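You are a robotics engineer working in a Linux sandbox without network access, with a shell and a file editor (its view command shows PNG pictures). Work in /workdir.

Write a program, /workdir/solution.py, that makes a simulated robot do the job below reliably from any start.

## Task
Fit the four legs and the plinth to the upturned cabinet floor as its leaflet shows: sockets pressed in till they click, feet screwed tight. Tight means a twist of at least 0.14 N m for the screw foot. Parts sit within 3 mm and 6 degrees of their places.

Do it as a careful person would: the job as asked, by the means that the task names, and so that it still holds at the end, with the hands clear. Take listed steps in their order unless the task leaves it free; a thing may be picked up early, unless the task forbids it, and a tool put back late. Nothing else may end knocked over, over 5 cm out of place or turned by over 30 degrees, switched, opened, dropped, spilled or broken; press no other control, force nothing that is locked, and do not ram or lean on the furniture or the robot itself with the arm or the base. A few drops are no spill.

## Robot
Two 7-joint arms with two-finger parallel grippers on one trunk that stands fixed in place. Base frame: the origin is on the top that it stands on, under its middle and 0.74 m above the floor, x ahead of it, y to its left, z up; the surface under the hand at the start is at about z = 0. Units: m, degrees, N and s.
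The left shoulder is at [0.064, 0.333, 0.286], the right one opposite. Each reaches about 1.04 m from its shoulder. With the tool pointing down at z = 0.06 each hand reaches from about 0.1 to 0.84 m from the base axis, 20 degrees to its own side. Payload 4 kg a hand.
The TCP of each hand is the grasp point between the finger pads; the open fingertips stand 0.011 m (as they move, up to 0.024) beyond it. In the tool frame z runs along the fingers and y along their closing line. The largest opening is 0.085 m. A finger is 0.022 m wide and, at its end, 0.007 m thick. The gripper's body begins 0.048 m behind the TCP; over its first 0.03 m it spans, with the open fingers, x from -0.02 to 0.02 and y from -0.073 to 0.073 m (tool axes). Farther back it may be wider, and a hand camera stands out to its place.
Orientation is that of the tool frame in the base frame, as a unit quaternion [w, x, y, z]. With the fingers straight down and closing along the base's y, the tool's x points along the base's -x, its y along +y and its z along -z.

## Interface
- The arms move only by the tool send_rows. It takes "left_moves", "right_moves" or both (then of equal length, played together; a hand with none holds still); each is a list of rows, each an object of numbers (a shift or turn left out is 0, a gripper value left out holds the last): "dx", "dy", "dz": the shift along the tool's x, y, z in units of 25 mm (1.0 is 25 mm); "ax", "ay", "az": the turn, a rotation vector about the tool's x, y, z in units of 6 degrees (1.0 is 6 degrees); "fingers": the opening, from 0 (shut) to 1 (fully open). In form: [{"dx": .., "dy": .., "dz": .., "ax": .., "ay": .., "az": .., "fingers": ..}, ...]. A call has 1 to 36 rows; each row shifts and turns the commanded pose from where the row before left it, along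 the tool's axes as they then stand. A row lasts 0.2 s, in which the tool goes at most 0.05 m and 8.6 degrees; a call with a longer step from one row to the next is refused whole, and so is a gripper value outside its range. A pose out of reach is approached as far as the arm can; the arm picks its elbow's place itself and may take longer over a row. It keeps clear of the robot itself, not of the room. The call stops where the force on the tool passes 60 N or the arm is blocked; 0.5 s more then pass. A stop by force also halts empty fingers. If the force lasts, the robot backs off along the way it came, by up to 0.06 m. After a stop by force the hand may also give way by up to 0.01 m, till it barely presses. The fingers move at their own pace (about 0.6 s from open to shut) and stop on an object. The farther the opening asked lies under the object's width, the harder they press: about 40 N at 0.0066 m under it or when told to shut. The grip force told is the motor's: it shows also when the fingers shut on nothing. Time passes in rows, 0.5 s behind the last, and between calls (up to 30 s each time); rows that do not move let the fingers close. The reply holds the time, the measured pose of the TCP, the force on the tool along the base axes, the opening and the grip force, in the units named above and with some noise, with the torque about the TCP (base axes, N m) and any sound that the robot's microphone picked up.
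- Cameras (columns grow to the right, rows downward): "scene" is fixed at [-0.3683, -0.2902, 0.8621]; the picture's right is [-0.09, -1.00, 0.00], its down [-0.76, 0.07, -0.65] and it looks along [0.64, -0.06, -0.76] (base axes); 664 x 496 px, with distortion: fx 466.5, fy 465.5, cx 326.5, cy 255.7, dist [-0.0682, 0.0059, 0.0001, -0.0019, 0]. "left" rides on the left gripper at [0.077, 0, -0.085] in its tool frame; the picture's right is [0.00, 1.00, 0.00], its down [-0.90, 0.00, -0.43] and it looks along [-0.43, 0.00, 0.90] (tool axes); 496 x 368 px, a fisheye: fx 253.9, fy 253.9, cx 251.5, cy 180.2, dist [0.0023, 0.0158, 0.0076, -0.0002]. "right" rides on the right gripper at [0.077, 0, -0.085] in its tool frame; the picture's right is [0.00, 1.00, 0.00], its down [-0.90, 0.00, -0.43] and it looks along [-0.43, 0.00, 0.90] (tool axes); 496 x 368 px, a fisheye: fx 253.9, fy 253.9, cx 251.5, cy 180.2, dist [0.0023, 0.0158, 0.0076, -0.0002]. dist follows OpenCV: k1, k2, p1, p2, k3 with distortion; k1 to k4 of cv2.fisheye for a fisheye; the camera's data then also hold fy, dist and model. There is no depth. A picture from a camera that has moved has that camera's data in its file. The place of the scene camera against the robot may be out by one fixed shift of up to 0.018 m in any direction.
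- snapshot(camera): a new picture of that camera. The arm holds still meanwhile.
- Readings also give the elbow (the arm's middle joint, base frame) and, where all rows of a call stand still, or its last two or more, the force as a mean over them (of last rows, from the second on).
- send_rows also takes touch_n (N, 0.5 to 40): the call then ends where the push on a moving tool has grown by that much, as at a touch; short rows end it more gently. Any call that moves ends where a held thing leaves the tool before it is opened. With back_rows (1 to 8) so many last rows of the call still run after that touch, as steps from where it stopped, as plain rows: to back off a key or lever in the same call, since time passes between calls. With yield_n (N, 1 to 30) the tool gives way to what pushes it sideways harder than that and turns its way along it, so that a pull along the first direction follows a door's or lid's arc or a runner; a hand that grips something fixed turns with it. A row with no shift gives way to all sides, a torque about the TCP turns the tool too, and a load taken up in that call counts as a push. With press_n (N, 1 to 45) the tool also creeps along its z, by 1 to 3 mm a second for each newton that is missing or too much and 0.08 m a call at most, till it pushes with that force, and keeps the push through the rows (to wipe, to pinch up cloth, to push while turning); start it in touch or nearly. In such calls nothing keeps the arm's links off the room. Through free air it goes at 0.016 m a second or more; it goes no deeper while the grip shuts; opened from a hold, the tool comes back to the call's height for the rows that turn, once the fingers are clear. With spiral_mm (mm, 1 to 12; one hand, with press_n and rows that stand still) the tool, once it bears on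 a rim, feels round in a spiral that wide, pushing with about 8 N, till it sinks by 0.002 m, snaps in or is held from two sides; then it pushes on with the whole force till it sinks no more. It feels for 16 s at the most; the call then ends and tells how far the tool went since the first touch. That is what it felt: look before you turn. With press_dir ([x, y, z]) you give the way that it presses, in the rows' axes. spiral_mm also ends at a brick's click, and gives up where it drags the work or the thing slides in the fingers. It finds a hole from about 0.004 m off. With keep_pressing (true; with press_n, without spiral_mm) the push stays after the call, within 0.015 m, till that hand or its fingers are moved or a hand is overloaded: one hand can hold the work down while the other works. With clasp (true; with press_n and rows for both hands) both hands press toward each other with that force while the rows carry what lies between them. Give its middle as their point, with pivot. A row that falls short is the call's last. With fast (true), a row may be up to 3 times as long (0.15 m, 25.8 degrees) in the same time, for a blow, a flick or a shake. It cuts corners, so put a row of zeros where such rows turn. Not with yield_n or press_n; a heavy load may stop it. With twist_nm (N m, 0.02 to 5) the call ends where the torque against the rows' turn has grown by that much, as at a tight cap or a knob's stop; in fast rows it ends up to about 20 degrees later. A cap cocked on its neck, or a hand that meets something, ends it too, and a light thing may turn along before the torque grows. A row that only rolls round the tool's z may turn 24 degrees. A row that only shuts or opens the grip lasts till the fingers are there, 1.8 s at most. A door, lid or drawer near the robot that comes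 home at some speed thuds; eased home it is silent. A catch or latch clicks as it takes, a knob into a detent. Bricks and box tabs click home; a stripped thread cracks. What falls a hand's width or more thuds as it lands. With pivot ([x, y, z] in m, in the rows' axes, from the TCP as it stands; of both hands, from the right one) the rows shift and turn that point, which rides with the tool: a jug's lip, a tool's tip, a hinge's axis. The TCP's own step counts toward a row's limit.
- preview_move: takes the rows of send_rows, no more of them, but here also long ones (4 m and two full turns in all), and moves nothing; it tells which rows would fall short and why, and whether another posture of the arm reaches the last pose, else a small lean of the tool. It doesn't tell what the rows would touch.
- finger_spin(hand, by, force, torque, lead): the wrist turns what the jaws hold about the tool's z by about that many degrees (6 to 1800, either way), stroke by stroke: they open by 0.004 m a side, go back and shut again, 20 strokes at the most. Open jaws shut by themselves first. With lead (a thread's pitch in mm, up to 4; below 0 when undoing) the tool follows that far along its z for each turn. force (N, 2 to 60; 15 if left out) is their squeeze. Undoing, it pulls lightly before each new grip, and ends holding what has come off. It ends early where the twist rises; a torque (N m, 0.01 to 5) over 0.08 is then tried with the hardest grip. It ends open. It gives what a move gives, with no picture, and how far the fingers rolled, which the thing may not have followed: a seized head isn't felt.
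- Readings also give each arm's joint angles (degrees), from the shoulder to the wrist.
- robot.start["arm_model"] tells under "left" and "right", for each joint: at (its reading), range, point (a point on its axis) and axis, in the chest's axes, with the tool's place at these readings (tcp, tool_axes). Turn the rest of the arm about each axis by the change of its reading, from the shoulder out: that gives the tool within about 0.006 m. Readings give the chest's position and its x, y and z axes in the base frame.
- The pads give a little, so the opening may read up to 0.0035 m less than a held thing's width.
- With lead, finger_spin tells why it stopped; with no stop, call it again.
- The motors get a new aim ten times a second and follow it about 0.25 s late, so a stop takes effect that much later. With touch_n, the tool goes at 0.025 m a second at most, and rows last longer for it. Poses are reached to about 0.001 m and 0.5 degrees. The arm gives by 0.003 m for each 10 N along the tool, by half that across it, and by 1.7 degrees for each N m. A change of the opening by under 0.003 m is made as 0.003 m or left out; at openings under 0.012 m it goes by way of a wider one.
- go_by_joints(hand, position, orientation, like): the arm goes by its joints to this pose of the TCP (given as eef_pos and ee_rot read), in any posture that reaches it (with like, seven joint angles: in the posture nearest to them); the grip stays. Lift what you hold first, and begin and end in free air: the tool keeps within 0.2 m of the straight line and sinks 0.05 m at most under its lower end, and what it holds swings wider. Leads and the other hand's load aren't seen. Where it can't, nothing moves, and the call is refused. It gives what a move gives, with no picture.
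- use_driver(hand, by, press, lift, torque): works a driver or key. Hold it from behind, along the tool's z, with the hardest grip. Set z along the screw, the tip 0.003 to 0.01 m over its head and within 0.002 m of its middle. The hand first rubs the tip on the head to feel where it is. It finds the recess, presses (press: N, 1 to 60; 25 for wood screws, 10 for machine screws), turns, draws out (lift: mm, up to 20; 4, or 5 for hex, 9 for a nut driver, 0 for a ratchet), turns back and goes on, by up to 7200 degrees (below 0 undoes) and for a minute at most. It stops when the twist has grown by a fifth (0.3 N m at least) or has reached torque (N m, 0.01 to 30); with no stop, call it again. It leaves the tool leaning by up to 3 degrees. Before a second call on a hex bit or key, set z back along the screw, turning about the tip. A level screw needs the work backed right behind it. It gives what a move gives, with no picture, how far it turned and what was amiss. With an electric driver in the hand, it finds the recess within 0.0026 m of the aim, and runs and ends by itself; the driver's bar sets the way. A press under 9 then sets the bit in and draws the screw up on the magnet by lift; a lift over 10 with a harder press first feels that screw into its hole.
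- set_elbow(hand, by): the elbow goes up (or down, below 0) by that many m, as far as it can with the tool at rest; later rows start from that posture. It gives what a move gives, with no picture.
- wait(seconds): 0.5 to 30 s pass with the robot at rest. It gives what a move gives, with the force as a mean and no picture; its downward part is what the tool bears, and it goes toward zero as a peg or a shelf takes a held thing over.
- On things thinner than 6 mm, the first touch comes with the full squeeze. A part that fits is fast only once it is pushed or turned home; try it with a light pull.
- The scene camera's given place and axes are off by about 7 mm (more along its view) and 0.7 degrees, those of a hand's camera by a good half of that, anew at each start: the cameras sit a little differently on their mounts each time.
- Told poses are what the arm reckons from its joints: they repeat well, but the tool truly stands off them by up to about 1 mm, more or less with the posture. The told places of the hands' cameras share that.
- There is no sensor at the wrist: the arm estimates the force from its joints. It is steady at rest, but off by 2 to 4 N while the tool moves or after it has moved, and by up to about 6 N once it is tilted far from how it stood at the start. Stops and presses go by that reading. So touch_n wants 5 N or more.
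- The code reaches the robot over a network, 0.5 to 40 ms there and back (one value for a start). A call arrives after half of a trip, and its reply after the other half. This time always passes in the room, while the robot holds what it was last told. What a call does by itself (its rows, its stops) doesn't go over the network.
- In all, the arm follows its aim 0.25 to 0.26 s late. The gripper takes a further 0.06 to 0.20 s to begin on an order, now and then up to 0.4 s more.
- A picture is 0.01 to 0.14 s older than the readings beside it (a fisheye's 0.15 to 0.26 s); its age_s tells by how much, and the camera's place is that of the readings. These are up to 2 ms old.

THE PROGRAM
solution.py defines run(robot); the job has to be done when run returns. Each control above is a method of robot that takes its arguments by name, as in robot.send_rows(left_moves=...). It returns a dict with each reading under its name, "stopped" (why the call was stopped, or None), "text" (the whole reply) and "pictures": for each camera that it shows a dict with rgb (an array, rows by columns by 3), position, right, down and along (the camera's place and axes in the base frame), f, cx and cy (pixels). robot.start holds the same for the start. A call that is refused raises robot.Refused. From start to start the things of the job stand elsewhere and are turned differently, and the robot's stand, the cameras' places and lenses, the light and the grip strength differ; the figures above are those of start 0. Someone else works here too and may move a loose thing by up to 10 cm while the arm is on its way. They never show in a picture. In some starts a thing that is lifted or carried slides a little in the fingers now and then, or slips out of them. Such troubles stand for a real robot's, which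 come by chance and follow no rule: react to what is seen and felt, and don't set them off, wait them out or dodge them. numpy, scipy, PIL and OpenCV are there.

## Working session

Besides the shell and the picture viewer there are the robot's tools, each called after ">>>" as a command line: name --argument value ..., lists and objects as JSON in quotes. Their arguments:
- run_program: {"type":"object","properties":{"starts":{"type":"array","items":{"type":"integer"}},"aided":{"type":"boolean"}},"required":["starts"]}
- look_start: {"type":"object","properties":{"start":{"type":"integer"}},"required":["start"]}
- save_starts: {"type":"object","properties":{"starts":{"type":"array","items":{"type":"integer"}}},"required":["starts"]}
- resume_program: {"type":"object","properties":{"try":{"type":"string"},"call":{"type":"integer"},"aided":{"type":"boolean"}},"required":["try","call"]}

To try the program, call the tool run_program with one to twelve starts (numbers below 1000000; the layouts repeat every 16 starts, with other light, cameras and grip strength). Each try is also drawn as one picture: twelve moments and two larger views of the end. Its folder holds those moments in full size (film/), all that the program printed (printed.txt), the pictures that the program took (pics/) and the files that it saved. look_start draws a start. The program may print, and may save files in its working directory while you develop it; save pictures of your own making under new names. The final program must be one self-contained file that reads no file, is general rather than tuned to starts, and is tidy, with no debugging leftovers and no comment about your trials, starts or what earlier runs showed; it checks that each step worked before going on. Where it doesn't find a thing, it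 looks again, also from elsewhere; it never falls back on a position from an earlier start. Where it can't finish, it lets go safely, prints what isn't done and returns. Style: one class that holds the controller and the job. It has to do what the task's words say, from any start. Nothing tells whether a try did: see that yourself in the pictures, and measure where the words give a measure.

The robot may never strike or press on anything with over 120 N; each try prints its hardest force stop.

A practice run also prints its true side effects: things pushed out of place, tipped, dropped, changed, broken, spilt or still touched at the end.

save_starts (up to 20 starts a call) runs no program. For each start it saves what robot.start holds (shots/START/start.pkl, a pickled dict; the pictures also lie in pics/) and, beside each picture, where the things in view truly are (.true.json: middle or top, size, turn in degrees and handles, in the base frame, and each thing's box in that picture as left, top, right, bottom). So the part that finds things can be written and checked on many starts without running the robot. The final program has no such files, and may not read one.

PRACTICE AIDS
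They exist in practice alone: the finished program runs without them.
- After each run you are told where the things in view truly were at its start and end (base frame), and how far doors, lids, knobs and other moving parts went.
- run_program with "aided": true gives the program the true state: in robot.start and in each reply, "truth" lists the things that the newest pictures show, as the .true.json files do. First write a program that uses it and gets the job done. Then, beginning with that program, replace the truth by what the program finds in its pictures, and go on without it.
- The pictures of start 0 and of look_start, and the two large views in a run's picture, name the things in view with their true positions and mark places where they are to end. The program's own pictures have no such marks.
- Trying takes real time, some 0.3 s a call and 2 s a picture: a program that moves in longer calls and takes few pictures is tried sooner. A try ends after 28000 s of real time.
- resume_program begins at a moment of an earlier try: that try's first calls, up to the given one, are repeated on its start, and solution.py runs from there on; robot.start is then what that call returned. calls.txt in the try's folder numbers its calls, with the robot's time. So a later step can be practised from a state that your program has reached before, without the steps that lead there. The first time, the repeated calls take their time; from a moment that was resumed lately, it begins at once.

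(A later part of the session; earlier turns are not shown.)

```bash
cd /workdir; ls; wc -l src/*.py
```

```text
__pycache__
all3.sh
build.py
calib0.py
calib1.py
cam0.py
cl.py
dev.py
ds.py
ed.py
fitter.py
fp.py
kin.py
kin0.py
lib0.py
lint.py
m2.py
meas.py
mk_hand.py
mkdev.py
mont.py
mv.py
p1.py
p2.py
pics
rep.py
rp.py
runs
see.py
shots
sm.py
sol_dev.py
solution.py
src
src_ctx5_a
src_ctx6_a
src_ctx7_a
st.py
start0
t1.py
t10.py
t11.py
t12.py
t13.py
t14.py
t15.py
t16.py
t17.py
t18.py
t19.py
t2.py
t20.py
t21.py
t22.py
t23.py
t24.py
t25.py
t26.py
t27.py
t28.py
t29.py
t3.py
t30.py
t31.py
t32.py
t33.py
t34.py
t35.py
t4.py
t5.py
t6.py
t7.py
t8.py
t9.py
tab.py
tr.sh
v
   431 src/00_head.py
   207 src/10_vision.py
   390 src/15_parts.py
   365 src/20_robot.py
    84 src/25_search.py
   129 src/30_plan.py
   148 src/40_handle.py
   353 src/50_job.py
     4 src/90_tail.py
  2111 total
```

```bash
cd /workdir; cat src/00_head.py
```

```text
"""Fit four legs and a plinth to an upturned cabinet floor.

The leaflet's order is kept: sockets, tubes, plinth, feet. Every part is found and measured
with a hand camera by fitting its known shape to the pictures, also while it is held.
Poses are 4 x 4 matrices in the robot's base frame; lengths are in m and angles in degrees.
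"""
import itertools
from collections import Counter, namedtuple
from contextlib import contextmanager, suppress
from functools import lru_cache, partial
from types import SimpleNamespace

import cv2
import numpy as np
from scipy import ndimage
from scipy.optimize import least_squares
from scipy.spatial.transform import Rotation

X, Y, Z = np.eye(3)
RADIAN = np.degrees(1.0)

# ---------------------------------------------------------------------------------- shapes

Prism = namedtuple("Prism", "x y half_x half_y z0 z1 corner taper")


def block(size_x, size_y, z0, z1, corner=0.0, x=0.0, y=0.0, taper=1.0):
    """An upright prism with rounded corners, given in mm; taper scales its lower end."""
    return Prism(*(np.array([x, y, size_x / 2, size_y / 2, z0, z1, corner]) / 1000), taper)


def rod(diameter, z0, z1, **place):
    return block(diameter, diameter, z0, z1, diameter / 2, **place)


# A part's origin is the middle of its lower end, as it stands when fitted.
SOLIDS = {
    "socket": (rod(7.3, 0, 10, x=-18), rod(7.3, 0, 10, x=18), block(55.8, 49.8, 10, 14.5, 8),
               block(35.3, 35.3, 14.5, 37.6)),
    "tube": (block(21.6, 21.6, 0, 20.5), rod(31.8, 20.5, 85)),
    "foot": (rod(19.2, 0, 25), rod(35.8, 25, 32.3), rod(52, 32.3, 37.2, taper=0.69),
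             rod(53.9, 37.2, 47)),
    "plinth": (block(359.6, 11.6, 0, 74.6),
               *(rod(41.8, 36.5, 49.7, x=x, y=46) for x in (-135, 135)),
               *(block(23.4, 21.4, 36.5, 49.7, x=x, y=16.5) for x in (-135, 135))),
}
OPENINGS = {
    "socket": (block(23, 23, 18, 37.6),),
    "tube": (rod(20, 60, 85),),
    "foot": (),
    "plinth": tuple(rod(33.3, 36.5, 49.7, x=x, y=46) for x in (-135, 135)),
}
# Turns about its axis after which a part fits just as well.
SYMMETRY = {"socket": 180, "tube": 90, "foot": 15, "plinth": 360}
# Ways to pinch a part, in mm: at which height, how far the fingertips reach past that point,
# across which width and with how much spare opening; then a toll for the less good ways.
PINCHES = {
    "socket": ((31, 14, 35.3, 18, 0), (31, 11, 35.3, 18, 2), (34, 12, 35.3, 18, 3),
               (31, 8, 35.3, 18, 5), (32, 10, 35.3, 9, 9), (12.3, 8, 49.8, 16, 20)),
    "tube": ((62, 16, 31.8, 18, 0), (62, 9, 31.8, 18, 4), (46, 9, 31.8, 18, 6),
             (74, 12, 31.8, 18, 5), (58, 6, 31.8, 10, 12)),
    "foot": ((42, 14, 53.9, 18, 0), (42, 8, 53.9, 18, 4), (42, 8, 53.9, 9, 9),
             (12, 8, 19.2, 18, 20), (8, 6, 19.2, 18, 22)),
    "plinth": ((60, 16, 11.6, 26, 0), (64, 12, 11.6, 16, 6)),
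}
# The hand's best lean against a part's axis: at it, the camera sees the end that goes in.
BEST_LEAN = {"socket": 0, "tube": -20, "foot": 0, "plinth": 0}
# Where a part is held while its place is looked at: direction, distance and height; a toll.
HOVERS = ((0, 0.05, 0, 0), (35, 0.055, 0, 3), (-35, 0.055, 0, 3), (0, 0.035, 0.025, 5),
          (0, 0.035, 0.06, 9))
PLINTH_HOVERS = ((0, 0.0, 0.0, 0), (0, 0.0, 0.02, 5))
# How far from upright a part's axis may be when it is laid down, and a toll for each stance.
STANCES = {"socket": ((0, 0), (107, 25), (-107, 25)), "tube": ((0, 0), (90, 25), (-90, 25)),
           "foot": ((0, 0), (68, 25), (-68, 25), (88, 30), (-88, 30)), "plinth": ((0, 0),)}
AS_IT_IS = 60
# How the plinth can lie: on its edge, propped on its rings either way up, or on its face.
PLINTH_ROLLS = (0, -31, -158, 90)

# The kit's frame lies on the table under the panel's middle: x along it, y from front to back.
MAT_TOP, PANEL_TOP = 0.009, 0.027
MAT_COLOUR = (0.96, 1.058, 0.982)
LEGS = np.array([[0.135, -0.045], [-0.135, -0.045], [0.135, 0.070], [-0.135, 0.070]])
# The height of a part's origin once it is put in, and how far it goes in to get there.
SEAT = {"socket": 0.017, "tube": 0.035, "plinth": 0.027, "foot": 0.1085}
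ENTRY = {"socket": 0.010, "tube": 0.020, "plinth": 0.0565, "foot": 0.0115}
# The push (N) that takes a part home, and the twist (N m) to which a foot is tightened.
PUSH, TWIST = {"socket": 45.0, "tube": 15.0, "plinth": 10.0, "foot": 12.0}, 0.3
LIGHT_PUSH = 5.0
THREAD_LENGTH, THREAD_PITCH = 0.012, 0.003
# The middles of the lower ends of the plinth's rings, and how far it is tipped to put them on.
RINGS = np.array([[0.135, 0.046, 0.0365], [-0.135, 0.046, 0.0365]])
RING_RADIUS, RING_TIP = 0.01665, 24
# What each kind of part is put into or onto; None stands for the panel's holes.
CARRIER = {"socket": None, "tube": "socket", "plinth": "tube", "foot": "tube"}
STEPS = [(kind, leg) for kind in SEAT for leg in ((0,) if kind == "plinth" else (1, 0, 3, 2))]
HOLES = np.array([[x + side, y, PANEL_TOP] for x, y in LEGS for side in (-0.018, 0.018)])
KIT = (block(900, 330, -50, 9, y=45), block(360, 220, 9, 27),
       *(block(34, 34, 9, 35, x=x, y=-5) for x in (-331, -245, 245, 331)),
       *(block(62, 26, 9, 21, x=x, y=-87) for x in (-331, -245, 245, 331)),
       *(block(40, 40, 9, 24, x=x, y=y) for x in (-413, 413) for y in (-85, -10)),
       *(block(30, 7, 9, 22, x=x, y=y) for x in (-60, 60) for y in (123, 149)))
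PLINTH_REST = (0.0, 0.136, MAT_TOP)
LEAFLET = (block(560, 30, -10, 335),)
LEAFLET_FOOT, LEAFLET_LEAN = (0.0, 0.228, 0.0), -34.0
# The leaflet's drawings look like parts, so none are sought in the room that it takes up.
LEAFLET_ROOM = (block(560, 300, 0, 115, y=378),)
TABLE = (block(4000, 4000, -100, 0),)
LOOSE_LAYER = (block(4000, 4000, -100, 88),)
TRUNK = (rod(98, 0, 58), rod(80, 58, 88), block(200, 62, 86, 108, x=-22),
         block(70, 36, 108, 300, x=-15), block(110, 36, 300, 900, x=-35),
         *(rod(96, 0, 160, x=60, y=y) for y in (-330, 330)),
         *(rod(124, 160, 340, x=60, y=y) for y in (-330, 330)))

# -------------------------------------------------------------------------------- geometry


def turn(axis, degrees):
    """Rotation(s) about an axis, as poses."""
    vectors = np.radians(np.asarray(degrees, float))[..., None] * np.asarray(axis, float)
    poses = np.tile(np.eye(4), vectors.shape[:-1] + (1, 1))
    poses[..., :3, :3] = Rotation.from_rotvec(vectors.reshape(-1, 3)).as_matrix().reshape(
        vectors.shape + (3,))
    return poses


def shift(vector):
    """Translation(s), as poses."""
    vector = np.asarray(vector, float)
    poses = np.tile(np.eye(4), vector.shape[:-1] + (1, 1))
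    poses[..., :3, 3] = vector
    return poses


def nudge(step):
    """The pose(s) of a shift (m) followed by a rotation vector (rad)."""
    return shift(step[..., :3]) @ turn(step[..., 3:6], RADIAN)


def carry(poses, points):
    """Points (M, 3) as seen through pose(s)."""
    return points @ np.swapaxes(poses[..., :3, :3], -1, -2) + poses[..., None, :3, 3]


def combine(*factors):
    """All products of one pose out of each factor."""
    poses = np.eye(4)[None]
    for factor in factors:
        poses = (poses[:, None] @ np.reshape(factor, (1, -1, 4, 4))).reshape(-1, 4, 4)
    return poses


def norm(vectors):
    return np.linalg.norm(vectors, axis=-1)


def unit(vectors):
    return vectors / (norm(vectors)[..., None] + 1e-12)


def angle(a, b):
    return np.degrees(np.arccos(np.clip((unit(a) * unit(b)).sum(-1), -1, 1)))


def turn_between(a, b):
    """The angle between the orientations of poses."""
    trace = (a[..., :3, :3] * b[..., :3, :3]).sum((-1, -2))
    return np.degrees(np.arccos(np.clip((trace - 1) / 2, -1, 1)))


def wrap(degrees):
    return (degrees + 180) % 360 - 180


inverse = np.linalg.inv
POINTING_DOWN = turn(Y, 180)


def distance_to(bodies, points, limit=0.1):
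    """Signed distance of points from the nearest of the bodies (pose, prisms), up to limit."""
    flat = points.reshape(-1, 3)
    nearest = np.full(len(flat), limit)
    for pose, prisms in bodies:
        local = (flat - pose[:3, 3]) @ pose[:3, :3]
        low, high = bounds(prisms)
        close = np.flatnonzero(((local > low - limit) & (local < high + limit)).all(1))
        if not len(close):
            continue
        x, y, z = local[close].T
        for p in prisms:
            dx = abs(x - p.x) - p.half_x + p.corner
            dy = abs(y - p.y) - p.half_y + p.corner
            side = (np.hypot(np.maximum(dx, 0), np.maximum(dy, 0))
                    + np.minimum(np.maximum(dx, dy), 0) - p.corner)
            end = np.maximum(p.z0 - z, z - p.z1)
            gap = (np.hypot(np.maximum(side, 0), np.maximum(end, 0))
                   + np.minimum(np.maximum(side, end), 0))
            nearest[close] = np.minimum(nearest[close], gap)
    return nearest.reshape(points.shape[:-1])


def bounds(prisms):
    p = Prism(*np.transpose(prisms))
    return (np.min([p.x - p.half_x, p.y - p.half_y, p.z0], axis=1),
            np.max([p.x + p.half_x, p.y + p.half_y, p.z1], axis=1))


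@lru_cache(None)
def rims(prism):
    """The lower and the upper outline of a prism, counter-clockwise."""
    count = 1 if prism.corner == 0 else 4 if prism.corner < 0.009 else 8
    arc = np.radians((np.arange(4 * count) + 0.5) * 90 / count)
    ray = np.c_[np.cos(arc), np.sin(arc)]
    outline = np.sign(ray) * [prism.half_x - prism.corner, prism.half_y - prism.corner]
    outline += ray * prism.corner * (1 + 0.2 / count ** 2)
    return tuple(np.c_[outline * scale + [prism.x, prism.y], np.full(len(arc), z)]
                 for scale, z in ((prism.taper, prism.z0), (1.0, prism.z1)))


@lru_cache(None)
def faces(prism):
    """Outward normals and offsets of a prism's sides, then of its bottom and its top."""
    low, high = rims(prism)
    sides = unit(np.cross(np.roll(high, -1, 0) - high, high - low))
    return np.r_[sides, [-Z, Z]], np.r_[(sides * high).sum(1), -prism.z0, prism.z1]


@lru_cache(None)
def edges(kind, spacing=0.002):
    """Points on a part's edges, with each edge's direction and its two faces' normals."""
    rows = []
    for prism in SOLIDS[kind] + OPENINGS[kind]:
        low, high = rims(prism)
        sides = faces(prism)[0][:-2]
        for i, side in enumerate(sides):
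            lines = [(high[i], high[(i + 1) % len(sides)], Z, Z)]
            if prism in SOLIDS[kind]:
                lines = [lines[0][:2] + (side, Z), (low[i], low[(i + 1) % len(sides)], side, -Z),
                         (low[i], high[i], side, sides[i - 1])]
            for start, end, first, second in lines:
                count = int(np.clip(round(norm(end - start) / spacing), 1, 40))
                rows += [(start + (end - start) * (k + 0.5) / count, unit(end - start), first,
                          second) for k in range(count)]
    return tuple(np.transpose(rows, (1, 0, 2)))


@lru_cache(None)
def corners(kind):
    return np.vstack([rim for prism in SOLIDS[kind] for rim in rims(prism)])


@lru_cache(None)
def filling(kind, spacing):
    """A grid of points that fills a part."""
    low, high = bounds(SOLIDS[kind])
    axes = [np.linspace(a + 0.001, b - 0.001, int((b - a) / spacing) + 2)
            for a, b in zip(low, high)]
    points = np.stack(np.meshgrid(*axes), -1).reshape(-1, 3)
    return points[distance_to([(np.eye(4), SOLIDS[kind])], points) < 0]


@lru_cache(None)
def skin(kind):
    """Points all over a part, close enough together to tell what it would touch."""
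    points = np.r_[edges(kind)[0], filling(kind, 0.01)]
    return points[np.unique(np.round(points / 0.009), axis=0, return_index=True)[1]]


def fingertip(opening):
    """How far the fingertips stand beyond the TCP: they swing forward as they shut."""
    return np.sqrt(0.0575 ** 2 - (opening / 2 - 0.0055) ** 2) - 0.033


@lru_cache(64)
def hand_spheres(opening):
    """Spheres (x, y, z, radius) that cover the hand, in the tool frame."""
    tip, pad = fingertip(opening) * 1000, opening * 500
    spheres = [(0, 0, z, 44) for z in (-108, -140, -175, -210, -245, -275)]
    spheres += [(84, 0, -97, 26), (55, 0, -112, 18), (-40, 0, -100, 27), (0, 0, -68, 22)]
    spheres += [(60, y, -145, 27) for y in (-28, 0, 28)]
    for side in (-1, 1):
        spheres += [(x, side * (pad + 3.5), tip - z, 3.6)
                    for x in (-7.5, 0, 7.5) for z in (3.5, 9, 15, 21, 27, 34)]
        spheres += [(x, side * (pad + 8), tip - z, 6) for x in (-3, 3) for z in (13, 22, 31)]
        spheres += [(x, side * (pad + y), tip - 49, 13) for x in (-7, 7) for y in (9, 20)]
        spheres += [(x, side * y, z, 14) for x in (-7, 7)
                    for y, z in ((pad / 2 + 16, tip / 2 - 58), (pad / 2 + 39, tip / 2 - 64),
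                                 (pad / 5 + 50, -85), (25, -72))]
    return np.array(spheres) / 1000


def hand_gap(tools, opening, bodies):
    """The least gap, up to 0.01 m, between the bodies and the hand at each tool pose."""
    spheres = hand_spheres(opening)
    gaps = np.full(tools.shape[:-2], 0.01)
    for group in (spheres[spheres[:, 3] < 0.015], spheres[spheres[:, 3] >= 0.015]):
        reach = distance_to(bodies, carry(tools, group[:, :3]), group[:, 3].max() + 0.01)
        gaps = np.minimum(gaps, (reach - group[:, 3]).min(-1))
    return gaps


@lru_cache(None)
def grips(kind):
    """Tool poses in a part's frame, by symmetric turn and by way of holding; each way's data."""
    ways = []
    step = {"socket": 90, "plinth": 180}.get(kind, 15)
    spins, leans = np.arange(0, SYMMETRY[kind], step), np.arange(-180, 180, 10)
    for height, past, width, spare, toll in np.divide(PINCHES[kind], [1000, 1000, 1000, 1000, 1]):
        poses = combine(shift(height * Z), turn(Z, spins), POINTING_DOWN, turn(Y, leans),
                        shift((past - fingertip(width)) * Z))
        off_best = np.tile(abs(wrap(leans - BEST_LEAN[kind])), len(spins))
        tolls = toll + off_best / 6 + 8 * (off_best > 0) * (BEST_LEAN[kind] == 0)
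        free = hand_gap(poses, width + 0.004, [(np.eye(4), SOLIDS[kind])]) > 0.0008
        low = stances(kind, poses) @ poses[:, None]
        clear = hand_gap(low, width + spare, [(np.eye(4), TABLE)]) > 0.002
        clear &= low[..., 2, 2] < -0.4
        rests = np.where(clear, np.array(STANCES[kind])[:, 1], AS_IT_IS).min(1)
        ways += [(poses[i], width, width + spare, tolls[i], rests[i]) for i in np.flatnonzero(free)]
    poses, width, opening, toll, rest = map(np.array, zip(*ways))
    return SimpleNamespace(poses=alike(kind)[:, None] @ poses, width=width, opening=opening,
                           toll=toll, rest=rest)


def stances(kind, tools):
    """The poses in which a part can be laid down, for tool poses given in its frame."""
    level = turn(Z, 90 - np.degrees(np.arctan2(tools[..., 1, 1], tools[..., 0, 1])))
    return grounded(kind, turn(Y, np.array(STANCES[kind])[:, 0]) @ level[..., None, :, :])


def grounded(kind, poses):
    """A part's poses, shifted to rest on the ground with their middle over the origin."""
    under = middle_of(kind, poses) * [1, 1, 0] + lowest_point(kind, poses)[..., None] * Z
    return shift(-under) @ poses


def alike(kind):
    return turn(Z, np.arange(0, 360, SYMMETRY[kind]))


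def aloft(tools, bottom=np.inf, least=0.02, height=0.112):
    """Tool poses raised till the hand, and a load with that lowest point, clear all loose parts."""
    spheres = hand_spheres(0.06)
    lowest = (carry(tools, spheres[:, :3])[..., 2] - spheres[:, 3]).min(-1) - 0.005
    return shift(np.maximum(height - np.minimum(lowest, bottom), least)[..., None] * Z) @ tools


def backed(tools, distance=0.045):
    return tools @ shift(-distance * Z)


def tipped(degrees):
    """The plinth's turn about the lower edge of its rings' holes that lies away from the board."""
    edge = RINGS.mean(0) + RING_RADIUS * Y
    return shift(edge) @ turn(X, -degrees) @ shift(-edge)


def top_of(kind, pose):
    return carry(pose, bounds(SOLIDS[kind])[1][None] * Z)[0]


def middle_of(kind, poses):
    return carry(poses, np.mean(bounds(SOLIDS[kind]), 0)[None])[..., 0, :]


def lowest_point(kind, poses):
    return carry(poses, corners(kind))[..., 2].min(-1)


# ------------------------------------------------------------------------------------- arm


def arm_chain(model, joints):
    """Tool poses, and points and directions of the joint axes, for postures (N, 7)."""
    pose = np.tile(shift(model.chest), (len(joints), 1, 1))
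    points, axes = [], []
    for point, axis, change in zip(model.points, model.axes, (joints - model.at).T):
        points.append(pose[:, :3, :3] @ point + pose[:, :3, 3])
        axes.append(pose[:, :3, :3] @ axis)
        pose = pose @ (shift(point) @ turn(axis, change) @ shift(-point))
    return pose @ model.tool, np.stack(points, 1), np.stack(axes, 1)


def arm_settle(model, joints, goals, steps=4):
    """Postures that reach the goals with the least joint motion, and which of them are valid."""
    for step in range(steps + 1):
        tools, points, axes = arm_chain(model, joints)
        error = np.c_[goals[:, :3, 3] - tools[:, :3, 3],
                      np.cross(tools[:, :3, :3], goals[:, :3, :3], axis=1).sum(2) / 2]
        if step < steps:
            rates = np.concatenate([np.cross(axes, tools[:, None, :3, 3] - points), axes], 2)
            pull = np.linalg.solve(np.swapaxes(rates, 1, 2) @ rates + 1e-5 * np.eye(6),
                                   error[..., None])
            joints = joints + np.degrees(rates @ pull)[..., 0]
    within = ((joints > model.low) & (joints < model.high)).all(1)
    return joints, within & (norm(error) < 0.001)


def arm_postures(model, goals, swivels=(0, -30, 30, -60, 60)):
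    """Rough elbow-up postures for the goals, and the goal that each one belongs to."""
    straight, points, axes = (a[0] for a in arm_chain(model, np.zeros((1, 7))))
    upper, lower = points[3, 2] - points[1, 2], points[5, 2] - points[3, 2]
    index, swivel = (a.ravel() for a in np.meshgrid(np.arange(len(goals)), swivels))
    reach = (goals[index, :3, 3] - goals[index, :3, 2] * (straight[2, 3] - points[5, 2])
             - [*points[0, :2], points[1, 2]])
    bend = np.arccos(np.clip((norm(reach) ** 2 - upper ** 2 - lower ** 2) / (2 * upper * lower),
                             -1, 1))
    out, across = lower * np.sin(bend) * [np.cos(np.radians(swivel)), np.sin(np.radians(swivel))]
    ahead = np.sqrt(np.maximum(norm(reach[:, :2]) ** 2 - across ** 2, 0))
    heading = np.degrees(np.arctan2(reach[:, 1], reach[:, 0]) - np.arctan2(across, ahead))
    lean = np.degrees(np.arctan2(ahead, reach[:, 2])
                      - np.arctan2(out, upper + lower * np.cos(bend)))
    forearm = turn(Z, heading) @ turn(Y, lean) @ turn(Z, swivel) @ turn(Y, np.degrees(bend))
    wrist = np.swapaxes(forearm, 1, 2)[:, :3, :3] @ goals[index, :3, :3] @ straight[:3, :3].T
    joints = np.c_[heading, lean, swivel, np.degrees(np.c_[
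        bend, np.arctan2(wrist[:, 1, 2], wrist[:, 0, 2]), np.arccos(np.clip(wrist[:, 2, 2], -1, 1)),
        np.arctan2(wrist[:, 2, 1], -wrist[:, 2, 0])])]
    joints = wrap(joints * np.sign(axes[:, 1] + axes[:, 2]))
    within = ((joints > model.low) & (joints < model.high)).all(1)
    return joints[within], index[within]


def arm_spheres(model, joints, opening):
    """Tool poses, and centres (N, M, 3) and radii of spheres that cover the hand and the arm."""
    tools, points, _ = arm_chain(model, joints)
    hand = hand_spheres(opening)
    links = [points[:, a] + (points[:, b] - points[:, a]) * share
             for a, b, shares in ((1, 3, (0.45, 0.6, 0.75, 0.9, 1)),
                                  (3, 5, (0.2, 0.4, 0.6, 0.8, 1))) for share in shares]
    centres = np.concatenate([carry(tools, hand[:, :3]), np.stack(links, 1)], 1)
    return tools, centres, np.r_[hand[:, 3], np.full(5, 0.075), np.full(5, 0.062)]
```

```bash
cd /workdir; cat src/30_plan.py src/40_handle.py
```

```text
    # ---- planning grips

    def rate(self, tools, widths, openings):
        """A cost for having the hand grip or let go at each pose; infinite where it can't."""
        goals, costs = tools.reshape(-1, 4, 4), np.full(tools.shape[:-2], np.inf).ravel()
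        widths, openings = (np.broadcast_to(sizes, tools.shape[:-2]).ravel()
                            for sizes in (widths, openings))
        index = np.flatnonzero(goals[:, 2, 2] < -0.1)
        rough, owner = arm_postures(self.arm, goals[index])
        np.minimum.at(costs, index[owner], self.awkwardness(rough))
        bodies = self.obstacles(TABLE)
        for width, opening in set(zip(widths, openings)):
            index = np.flatnonzero(np.isfinite(costs) & (widths == width) & (openings == opening))
            gaps = np.full(len(index), 0.01)
            for fingers, back in ((opening, 0), (width + 0.008, 0), (opening, 0.015),
                                  (opening, 0.03), (opening, 0.045)):
                free = gaps > 0.0015
                gaps[free] = np.minimum(gaps[free], hand_gap(backed(goals[index[free]], back),
                                                             fingers, bodies))
            costs[index] += np.where(gaps > 0.0015, np.maximum(0.007 - gaps, 0) * 2500, np.inf)
        return (costs + angle(goals[:, :3, 2], -Z) / 15).reshape(tools.shape[:-2])

    @staticmethod
    def pick_paths(tools, bottoms):
        """From on high to the grip, and up again with a part that has those lowest points."""
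        return np.stack([aloft(backed(tools)), backed(tools), tools, aloft(tools, bottoms)], -3)

    def place_options(self, kind, tools, seat, costs, width):
        """Yield (path, posture): from on high to a view of the seat, over it, down, and away."""
        tools, costs = tools[np.isfinite(costs)], costs[np.isfinite(costs)]
        hovers = PLINTH_HOVERS if kind == "plinth" else HOVERS
        swings, distances, lifts, tolls = np.transpose(hovers)
        away = -unit(tools[:, :3, 0] * [1, 1, 0]) @ turn(Z, swings)[:, :3, :3]
        offsets = away * distances[:, None, None] + lifts[:, None, None] * Z
        rise = (ENTRY[kind] + 0.015) * Z
        moves = shift(rise + offsets * np.linspace(0.25, 1, 4)[:, None, None, None])
        if kind == "plinth":
            moves = moves @ seat @ tipped(RING_TIP) @ inverse(seat)
        bodies = self.obstacles(TABLE)
        gaps = np.minimum(hand_gap(moves @ tools, width + 0.004, bodies),
                          distance_to(bodies, carry(moves @ seat, skin(kind)), 0.01).min(-1))
        costs = np.where(gaps.min(0) > 0.007, costs + tolls[:, None], np.inf)
        beside = moves[-1] @ tools
        paths = np.stack(np.broadcast_arrays(
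            aloft(beside, seat[2, 3] + rise[2] + lifts[:, None]), beside, shift(rise) @ tools,
            tools, backed(tools), aloft(backed(tools))), -3).reshape(costs.size, 6, 4, 4)
        for index, posture in self.reachable(paths, costs.ravel()):
            yield paths[index], posture

    def pick_options(self, things, seat=None, lean=180):
        """Yield ((thing, grip), posture) for grips; with a seat, for those that can go there."""
        if not things:
            return
        kind = things[0].kind
        ways = grips(kind)
        turns = len(ways.poses)
        starts = np.concatenate([thing.pose @ ways.poses for thing in things])
        costs = self.rate(starts, ways.width, ways.opening) + ways.toll
        costs[:, angle(ways.poses[0, :, :3, 2], -Z) > lean + 1] = np.inf
        for number, thing in enumerate(things):
            own = slice(number * turns, (number + 1) * turns)
            for tool in thing.failures:
                costs[own] += 3 + np.maximum(30 - turn_between(starts[own], tool), 0)
        if seat is None:
            costs += ways.rest
        else:
            ends = seat @ ways.poses
            end_costs = self.rate(ends, ways.width, ways.opening)
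            costs += end_costs.min(0)

        @lru_cache(None)
        def can_be_placed(way):
            return seat is None or any(self.place_options(kind, ends[:, way], seat,
                                                          end_costs[:, way], ways.width[way]))

        bottoms = np.repeat([lowest_point(kind, thing.pose) for thing in things], turns)[:, None]
        paths = self.pick_paths(starts, bottoms).reshape(costs.size, -1, 4, 4)
        for index, posture in self.reachable(paths, costs.ravel()):
            row, way = divmod(index, costs.shape[1])
            if can_be_placed(way):
                grip = SimpleNamespace(pose=inverse(ways.poses[row % turns, way]),
                                       width=ways.width[way], opening=ways.opening[way],
                                       rough=False)
                yield (things[row // turns], grip), posture

    def rough_options(self, thing):
        """The same for any pinch about a part's middle, which will do to move it elsewhere."""
        tools = combine(shift(middle_of(thing.kind, thing.pose)), turn(Z, np.arange(0, 360, 15)),
                        POINTING_DOWN, turn(Y, np.arange(-60, 61, 15)),
                        shift(np.outer([0.006, 0.014, 0.022], -Z)))
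        across = carry(inverse(tools) @ thing.pose, corners(thing.kind))[..., 1]
        tools = tools @ shift(np.outer(across.min(1) + across.max(1), Y / 2))
        costs = self.rate(tools, FULLY_OPEN - 0.008, FULLY_OPEN) + np.resize([0, 4, 12], len(tools))
        costs[hand_gap(tools, 0.025, [(np.eye(4), TABLE), *self.fixtures()]) < 0.001] = np.inf
        for tool in thing.failures:
            costs += np.maximum(30 - turn_between(tools, tool), 0)
        paths = self.pick_paths(tools, lowest_point(thing.kind, thing.pose))
        for index, posture in self.reachable(paths, costs + 100 * np.ptp(across, axis=1)):
            yield (thing, SimpleNamespace(pose=inverse(tools[index]) @ thing.pose, width=None,
                                          opening=FULLY_OPEN, rough=True)), posture

    def free_spots(self):
        """Flat, empty places for a part to rest, best on the mat, and a cost for each."""
        grid = np.stack(np.meshgrid(np.arange(-0.42, 0.43, 0.03), np.arange(-0.21, 0.17, 0.03),
                                    [0, MAT_TOP, PANEL_TOP]), -1).reshape(-1, 3)
        spots = carry(self.kit, grid)
        discs = spots[:, None] + np.r_[[0 * X], turn(Z, np.arange(0, 360, 30))[:, :3, 0] * 0.05]
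        ground = [(np.eye(4), TABLE), *self.fixtures()]
        flat = ((distance_to(ground, discs - 0.002 * Z).max(1) < 0)
                & (distance_to(ground, discs + 0.004 * Z).min(1) > 0))
        room = distance_to(self.parts() + ground[1:2], spots + 0.03 * Z, 0.12)
        legs = norm(grid[:, None, :2] - LEGS).min(1)
        reach = norm((spots - self.arms["right"].points[0])[:, :2])
        costs = 80 * abs(reach - 0.42) + 150 * (0.12 - room) + 12 * (grid[:, 2] == 0)
        usable = np.flatnonzero(flat & (room > 0.055) & (legs > 0.095))
        usable = usable[np.argsort(costs[usable])]
        return spots[usable], costs[usable]

    def prospects(self, kind, places, pose):
        """A cost for gripping a part well again, if it lies in that pose at each of the places."""
        ways = grips(kind)
        tools, tolls = pose @ ways.poses, ways.toll + ways.rest
        barred = hand_gap(tools, ways.opening[0], [(np.eye(4), TABLE)]) < 0.003
        ranks = tolls + angle(tools[..., :3, 2], -Z) / 15 + 1000 * barred
        best = zip(*np.unravel_index(np.argsort(ranks, axis=None)[:6], ranks.shape))
        costs = [self.rate(places @ tools[side, way], ways.width[way], ways.opening[way])
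                 + tolls[way] for side, way in best]
        return np.minimum(np.min(costs, 0), 80)

    # ---- handling parts

    def holds(self):
        """Whether the fingers stand as far apart as the held part makes them."""
        return -0.006 < self.opening() - self.held.grip.width < 0.006

    def carried(self):
        """The held part's pose."""
        return self.tool() @ self.held.grip.pose

    def open_hand(self):
        if self.opening() < FULLY_OPEN - 0.003:
            self.set_fingers(FULLY_OPEN)

    def rise(self, least=0.02):
        bottom = lowest_point(self.held.kind, self.carried()) if self.held else np.inf
        self.move(aloft(self.tool(), bottom, least))

    def advance(self, goal, touch=8.0):
        """Go slowly to a pose, or till something is touched; return the way that is left.

        The force reading jumps now and then, so a touch counts once it is felt a second time.
        """
        left = np.inf
        for _ in range(4):
            stopped = self.send(self.rows_to(goal, 0.005), touch_n=touch)["stopped"]
            before, left = left, norm(goal[:3, 3] - self.tool()[:3, 3])
            if not stopped or left < 0.002 or before - left < 0.002:
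                break
        return left

    def let_go(self):
        """Open the fingers a little, and draw them back and up."""
        if self.held:
            self.held.pose, opening = self.carried(), self.held.grip.opening
            self.held = None
            self.set_fingers(opening)
        self.move(backed(self.tool()), 0.015)
        self.rise()

    def confirm(self, thing):
        """Check in a new picture that a part and its surroundings are as known, and refine it."""
        view, others = self.picture(), self.fixtures() + self.parts([thing])
        pose, quality = fit_shape(thing.kind, thing.pose, [view], others, (0.002,) * 3 + (2,) * 3)
        centre = middle_of(thing.kind, thing.pose)
        if quality < GOOD_FIT - 0.1 or norm(middle_of(thing.kind, pose) - centre) > 0.008:
            self.unclear.append(centre)
            raise Setback(f"the {thing.kind} is not where it was")
        thing.pose = pose
        if not thing.failures and something_new(view, centre, self.fixtures()[2:] + self.parts()
                                                + self.fixtures()[:1]):
            self.unclear.append(centre)
            raise Setback(f"something has come near the {thing.kind}")

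    def grasp(self, thing, grip):
        """From on high, take hold of a part."""
        try:
            self.confirm(thing)
            self.set_fingers(grip.opening)
            self.creep(backed(thing.pose @ inverse(grip.pose)))
            if not thing.failures:
                self.confirm(thing)
            if self.advance(thing.pose @ inverse(grip.pose), 10.0) > 0.004:
                self.let_go()
                self.unclear.append(thing.pose[:3, 3])
                raise Setback(f"the hand did not get round the {thing.kind}")
            self.set_fingers(0.0)
            self.held, thing.grip = thing, grip
            if grip.rough:
                grip.width = max(self.opening(), 0.012)
            if not self.holds():
                self.let_go()
                self.unclear.append(thing.pose[:3, 3])
                raise Setback(f"the fingers did not shut on the {thing.kind}")
        except Setback:
            thing.failures.append(thing.pose @ inverse(grip.pose))
            raise

    def take_hold(self, plan):
        """Grip a part as the plan offers, with either hand; False if it offers no way to."""
        for hand in ("right", "left"):
            working, self.hand = self.hand, hand
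            options = plan()
            first = next(options, None)
            self.hand = working
            if first:
                self.use(hand)
                self.open_hand()
                with suppress(NoWay):
                    self.grasp(*self.go_to_one(itertools.chain([first], options)))
                    return True
        return False

    def lift(self):
        self.move(shift(0.025 * Z) @ self.tool(), 0.008)
        self.rise()

    def measure_grip(self, view):
        """See how the held part really sits in the fingers; tell how sure that is."""
        grip = self.held.grip
        pose, quality = fit_held(self.held.kind, view.tool, grip.pose, [view])
        if quality > GOOD_FIT - 0.15:
            grip.pose = inverse(view.tool) @ pose
        return quality

    @contextmanager
    def holding_still(self):
        """Let the other hand work while this one keeps the held part where it is."""
        thing, holder, parked = self.held, self.hand, dict(self.parked)
        thing.pose, self.parked[holder] = self.carried(), self.joints()
        self.held, self.hand = None, self.other_hand()
        try:
            yield
        finally:
            try:
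                self.park()
            finally:
                self.held, self.hand, self.parked = thing, holder, parked

    def resting_places(self):
        """Poses in which the held part can be left, upright if possible, and a cost for each."""
        thing, grip = self.held, self.held.grip
        if thing.kind == "plinth":
            return np.stack([self.kit @ shift(PLINTH_REST), thing.pose]), np.array([0, 30])
        poses, tolls = [grounded(thing.kind, thing.pose)], [AS_IT_IS]
        if not grip.rough:
            poses += list(stances(thing.kind, inverse(grip.pose)))
            tolls += [toll for _, toll in STANCES[thing.kind]]
        spots, costs = (values[:40] for values in self.free_spots())
        places = combine(shift(spots), turn(Z, np.arange(0, 360, 20)))
        later = np.transpose([self.prospects(thing.kind, places, pose) for pose in poses])
        return combine(places, poses), (np.repeat(costs, 18)[:, None] + tolls + later).ravel()

    def put_down(self):
        """Rest the held part at a free place."""
        thing, grip = self.held, self.held.grip
        seats, costs = self.resting_places()
        tools = seats @ inverse(grip.pose)
        room = distance_to(self.parts(), carry(seats, skin(thing.kind)), 0.02).min(1)
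        costs = np.where(room > 0.008, costs + self.rate(tools, grip.width, grip.opening), np.inf)
        paths = self.pick_paths(tools, lowest_point(thing.kind, seats))[:, ::-1]
        goal = tools[self.go_to_one(self.reachable(paths, costs))]
        self.advance(shift(-0.015 * Z) @ goal, 6.0)
        thing.failures, thing.tries, thing.moves = [], 0, thing.moves + 1
        if grip.rough or angle(self.carried()[:3, 2], Z) > 10:
            self.unclear.append(middle_of(thing.kind, self.carried()))
        self.let_go()
```

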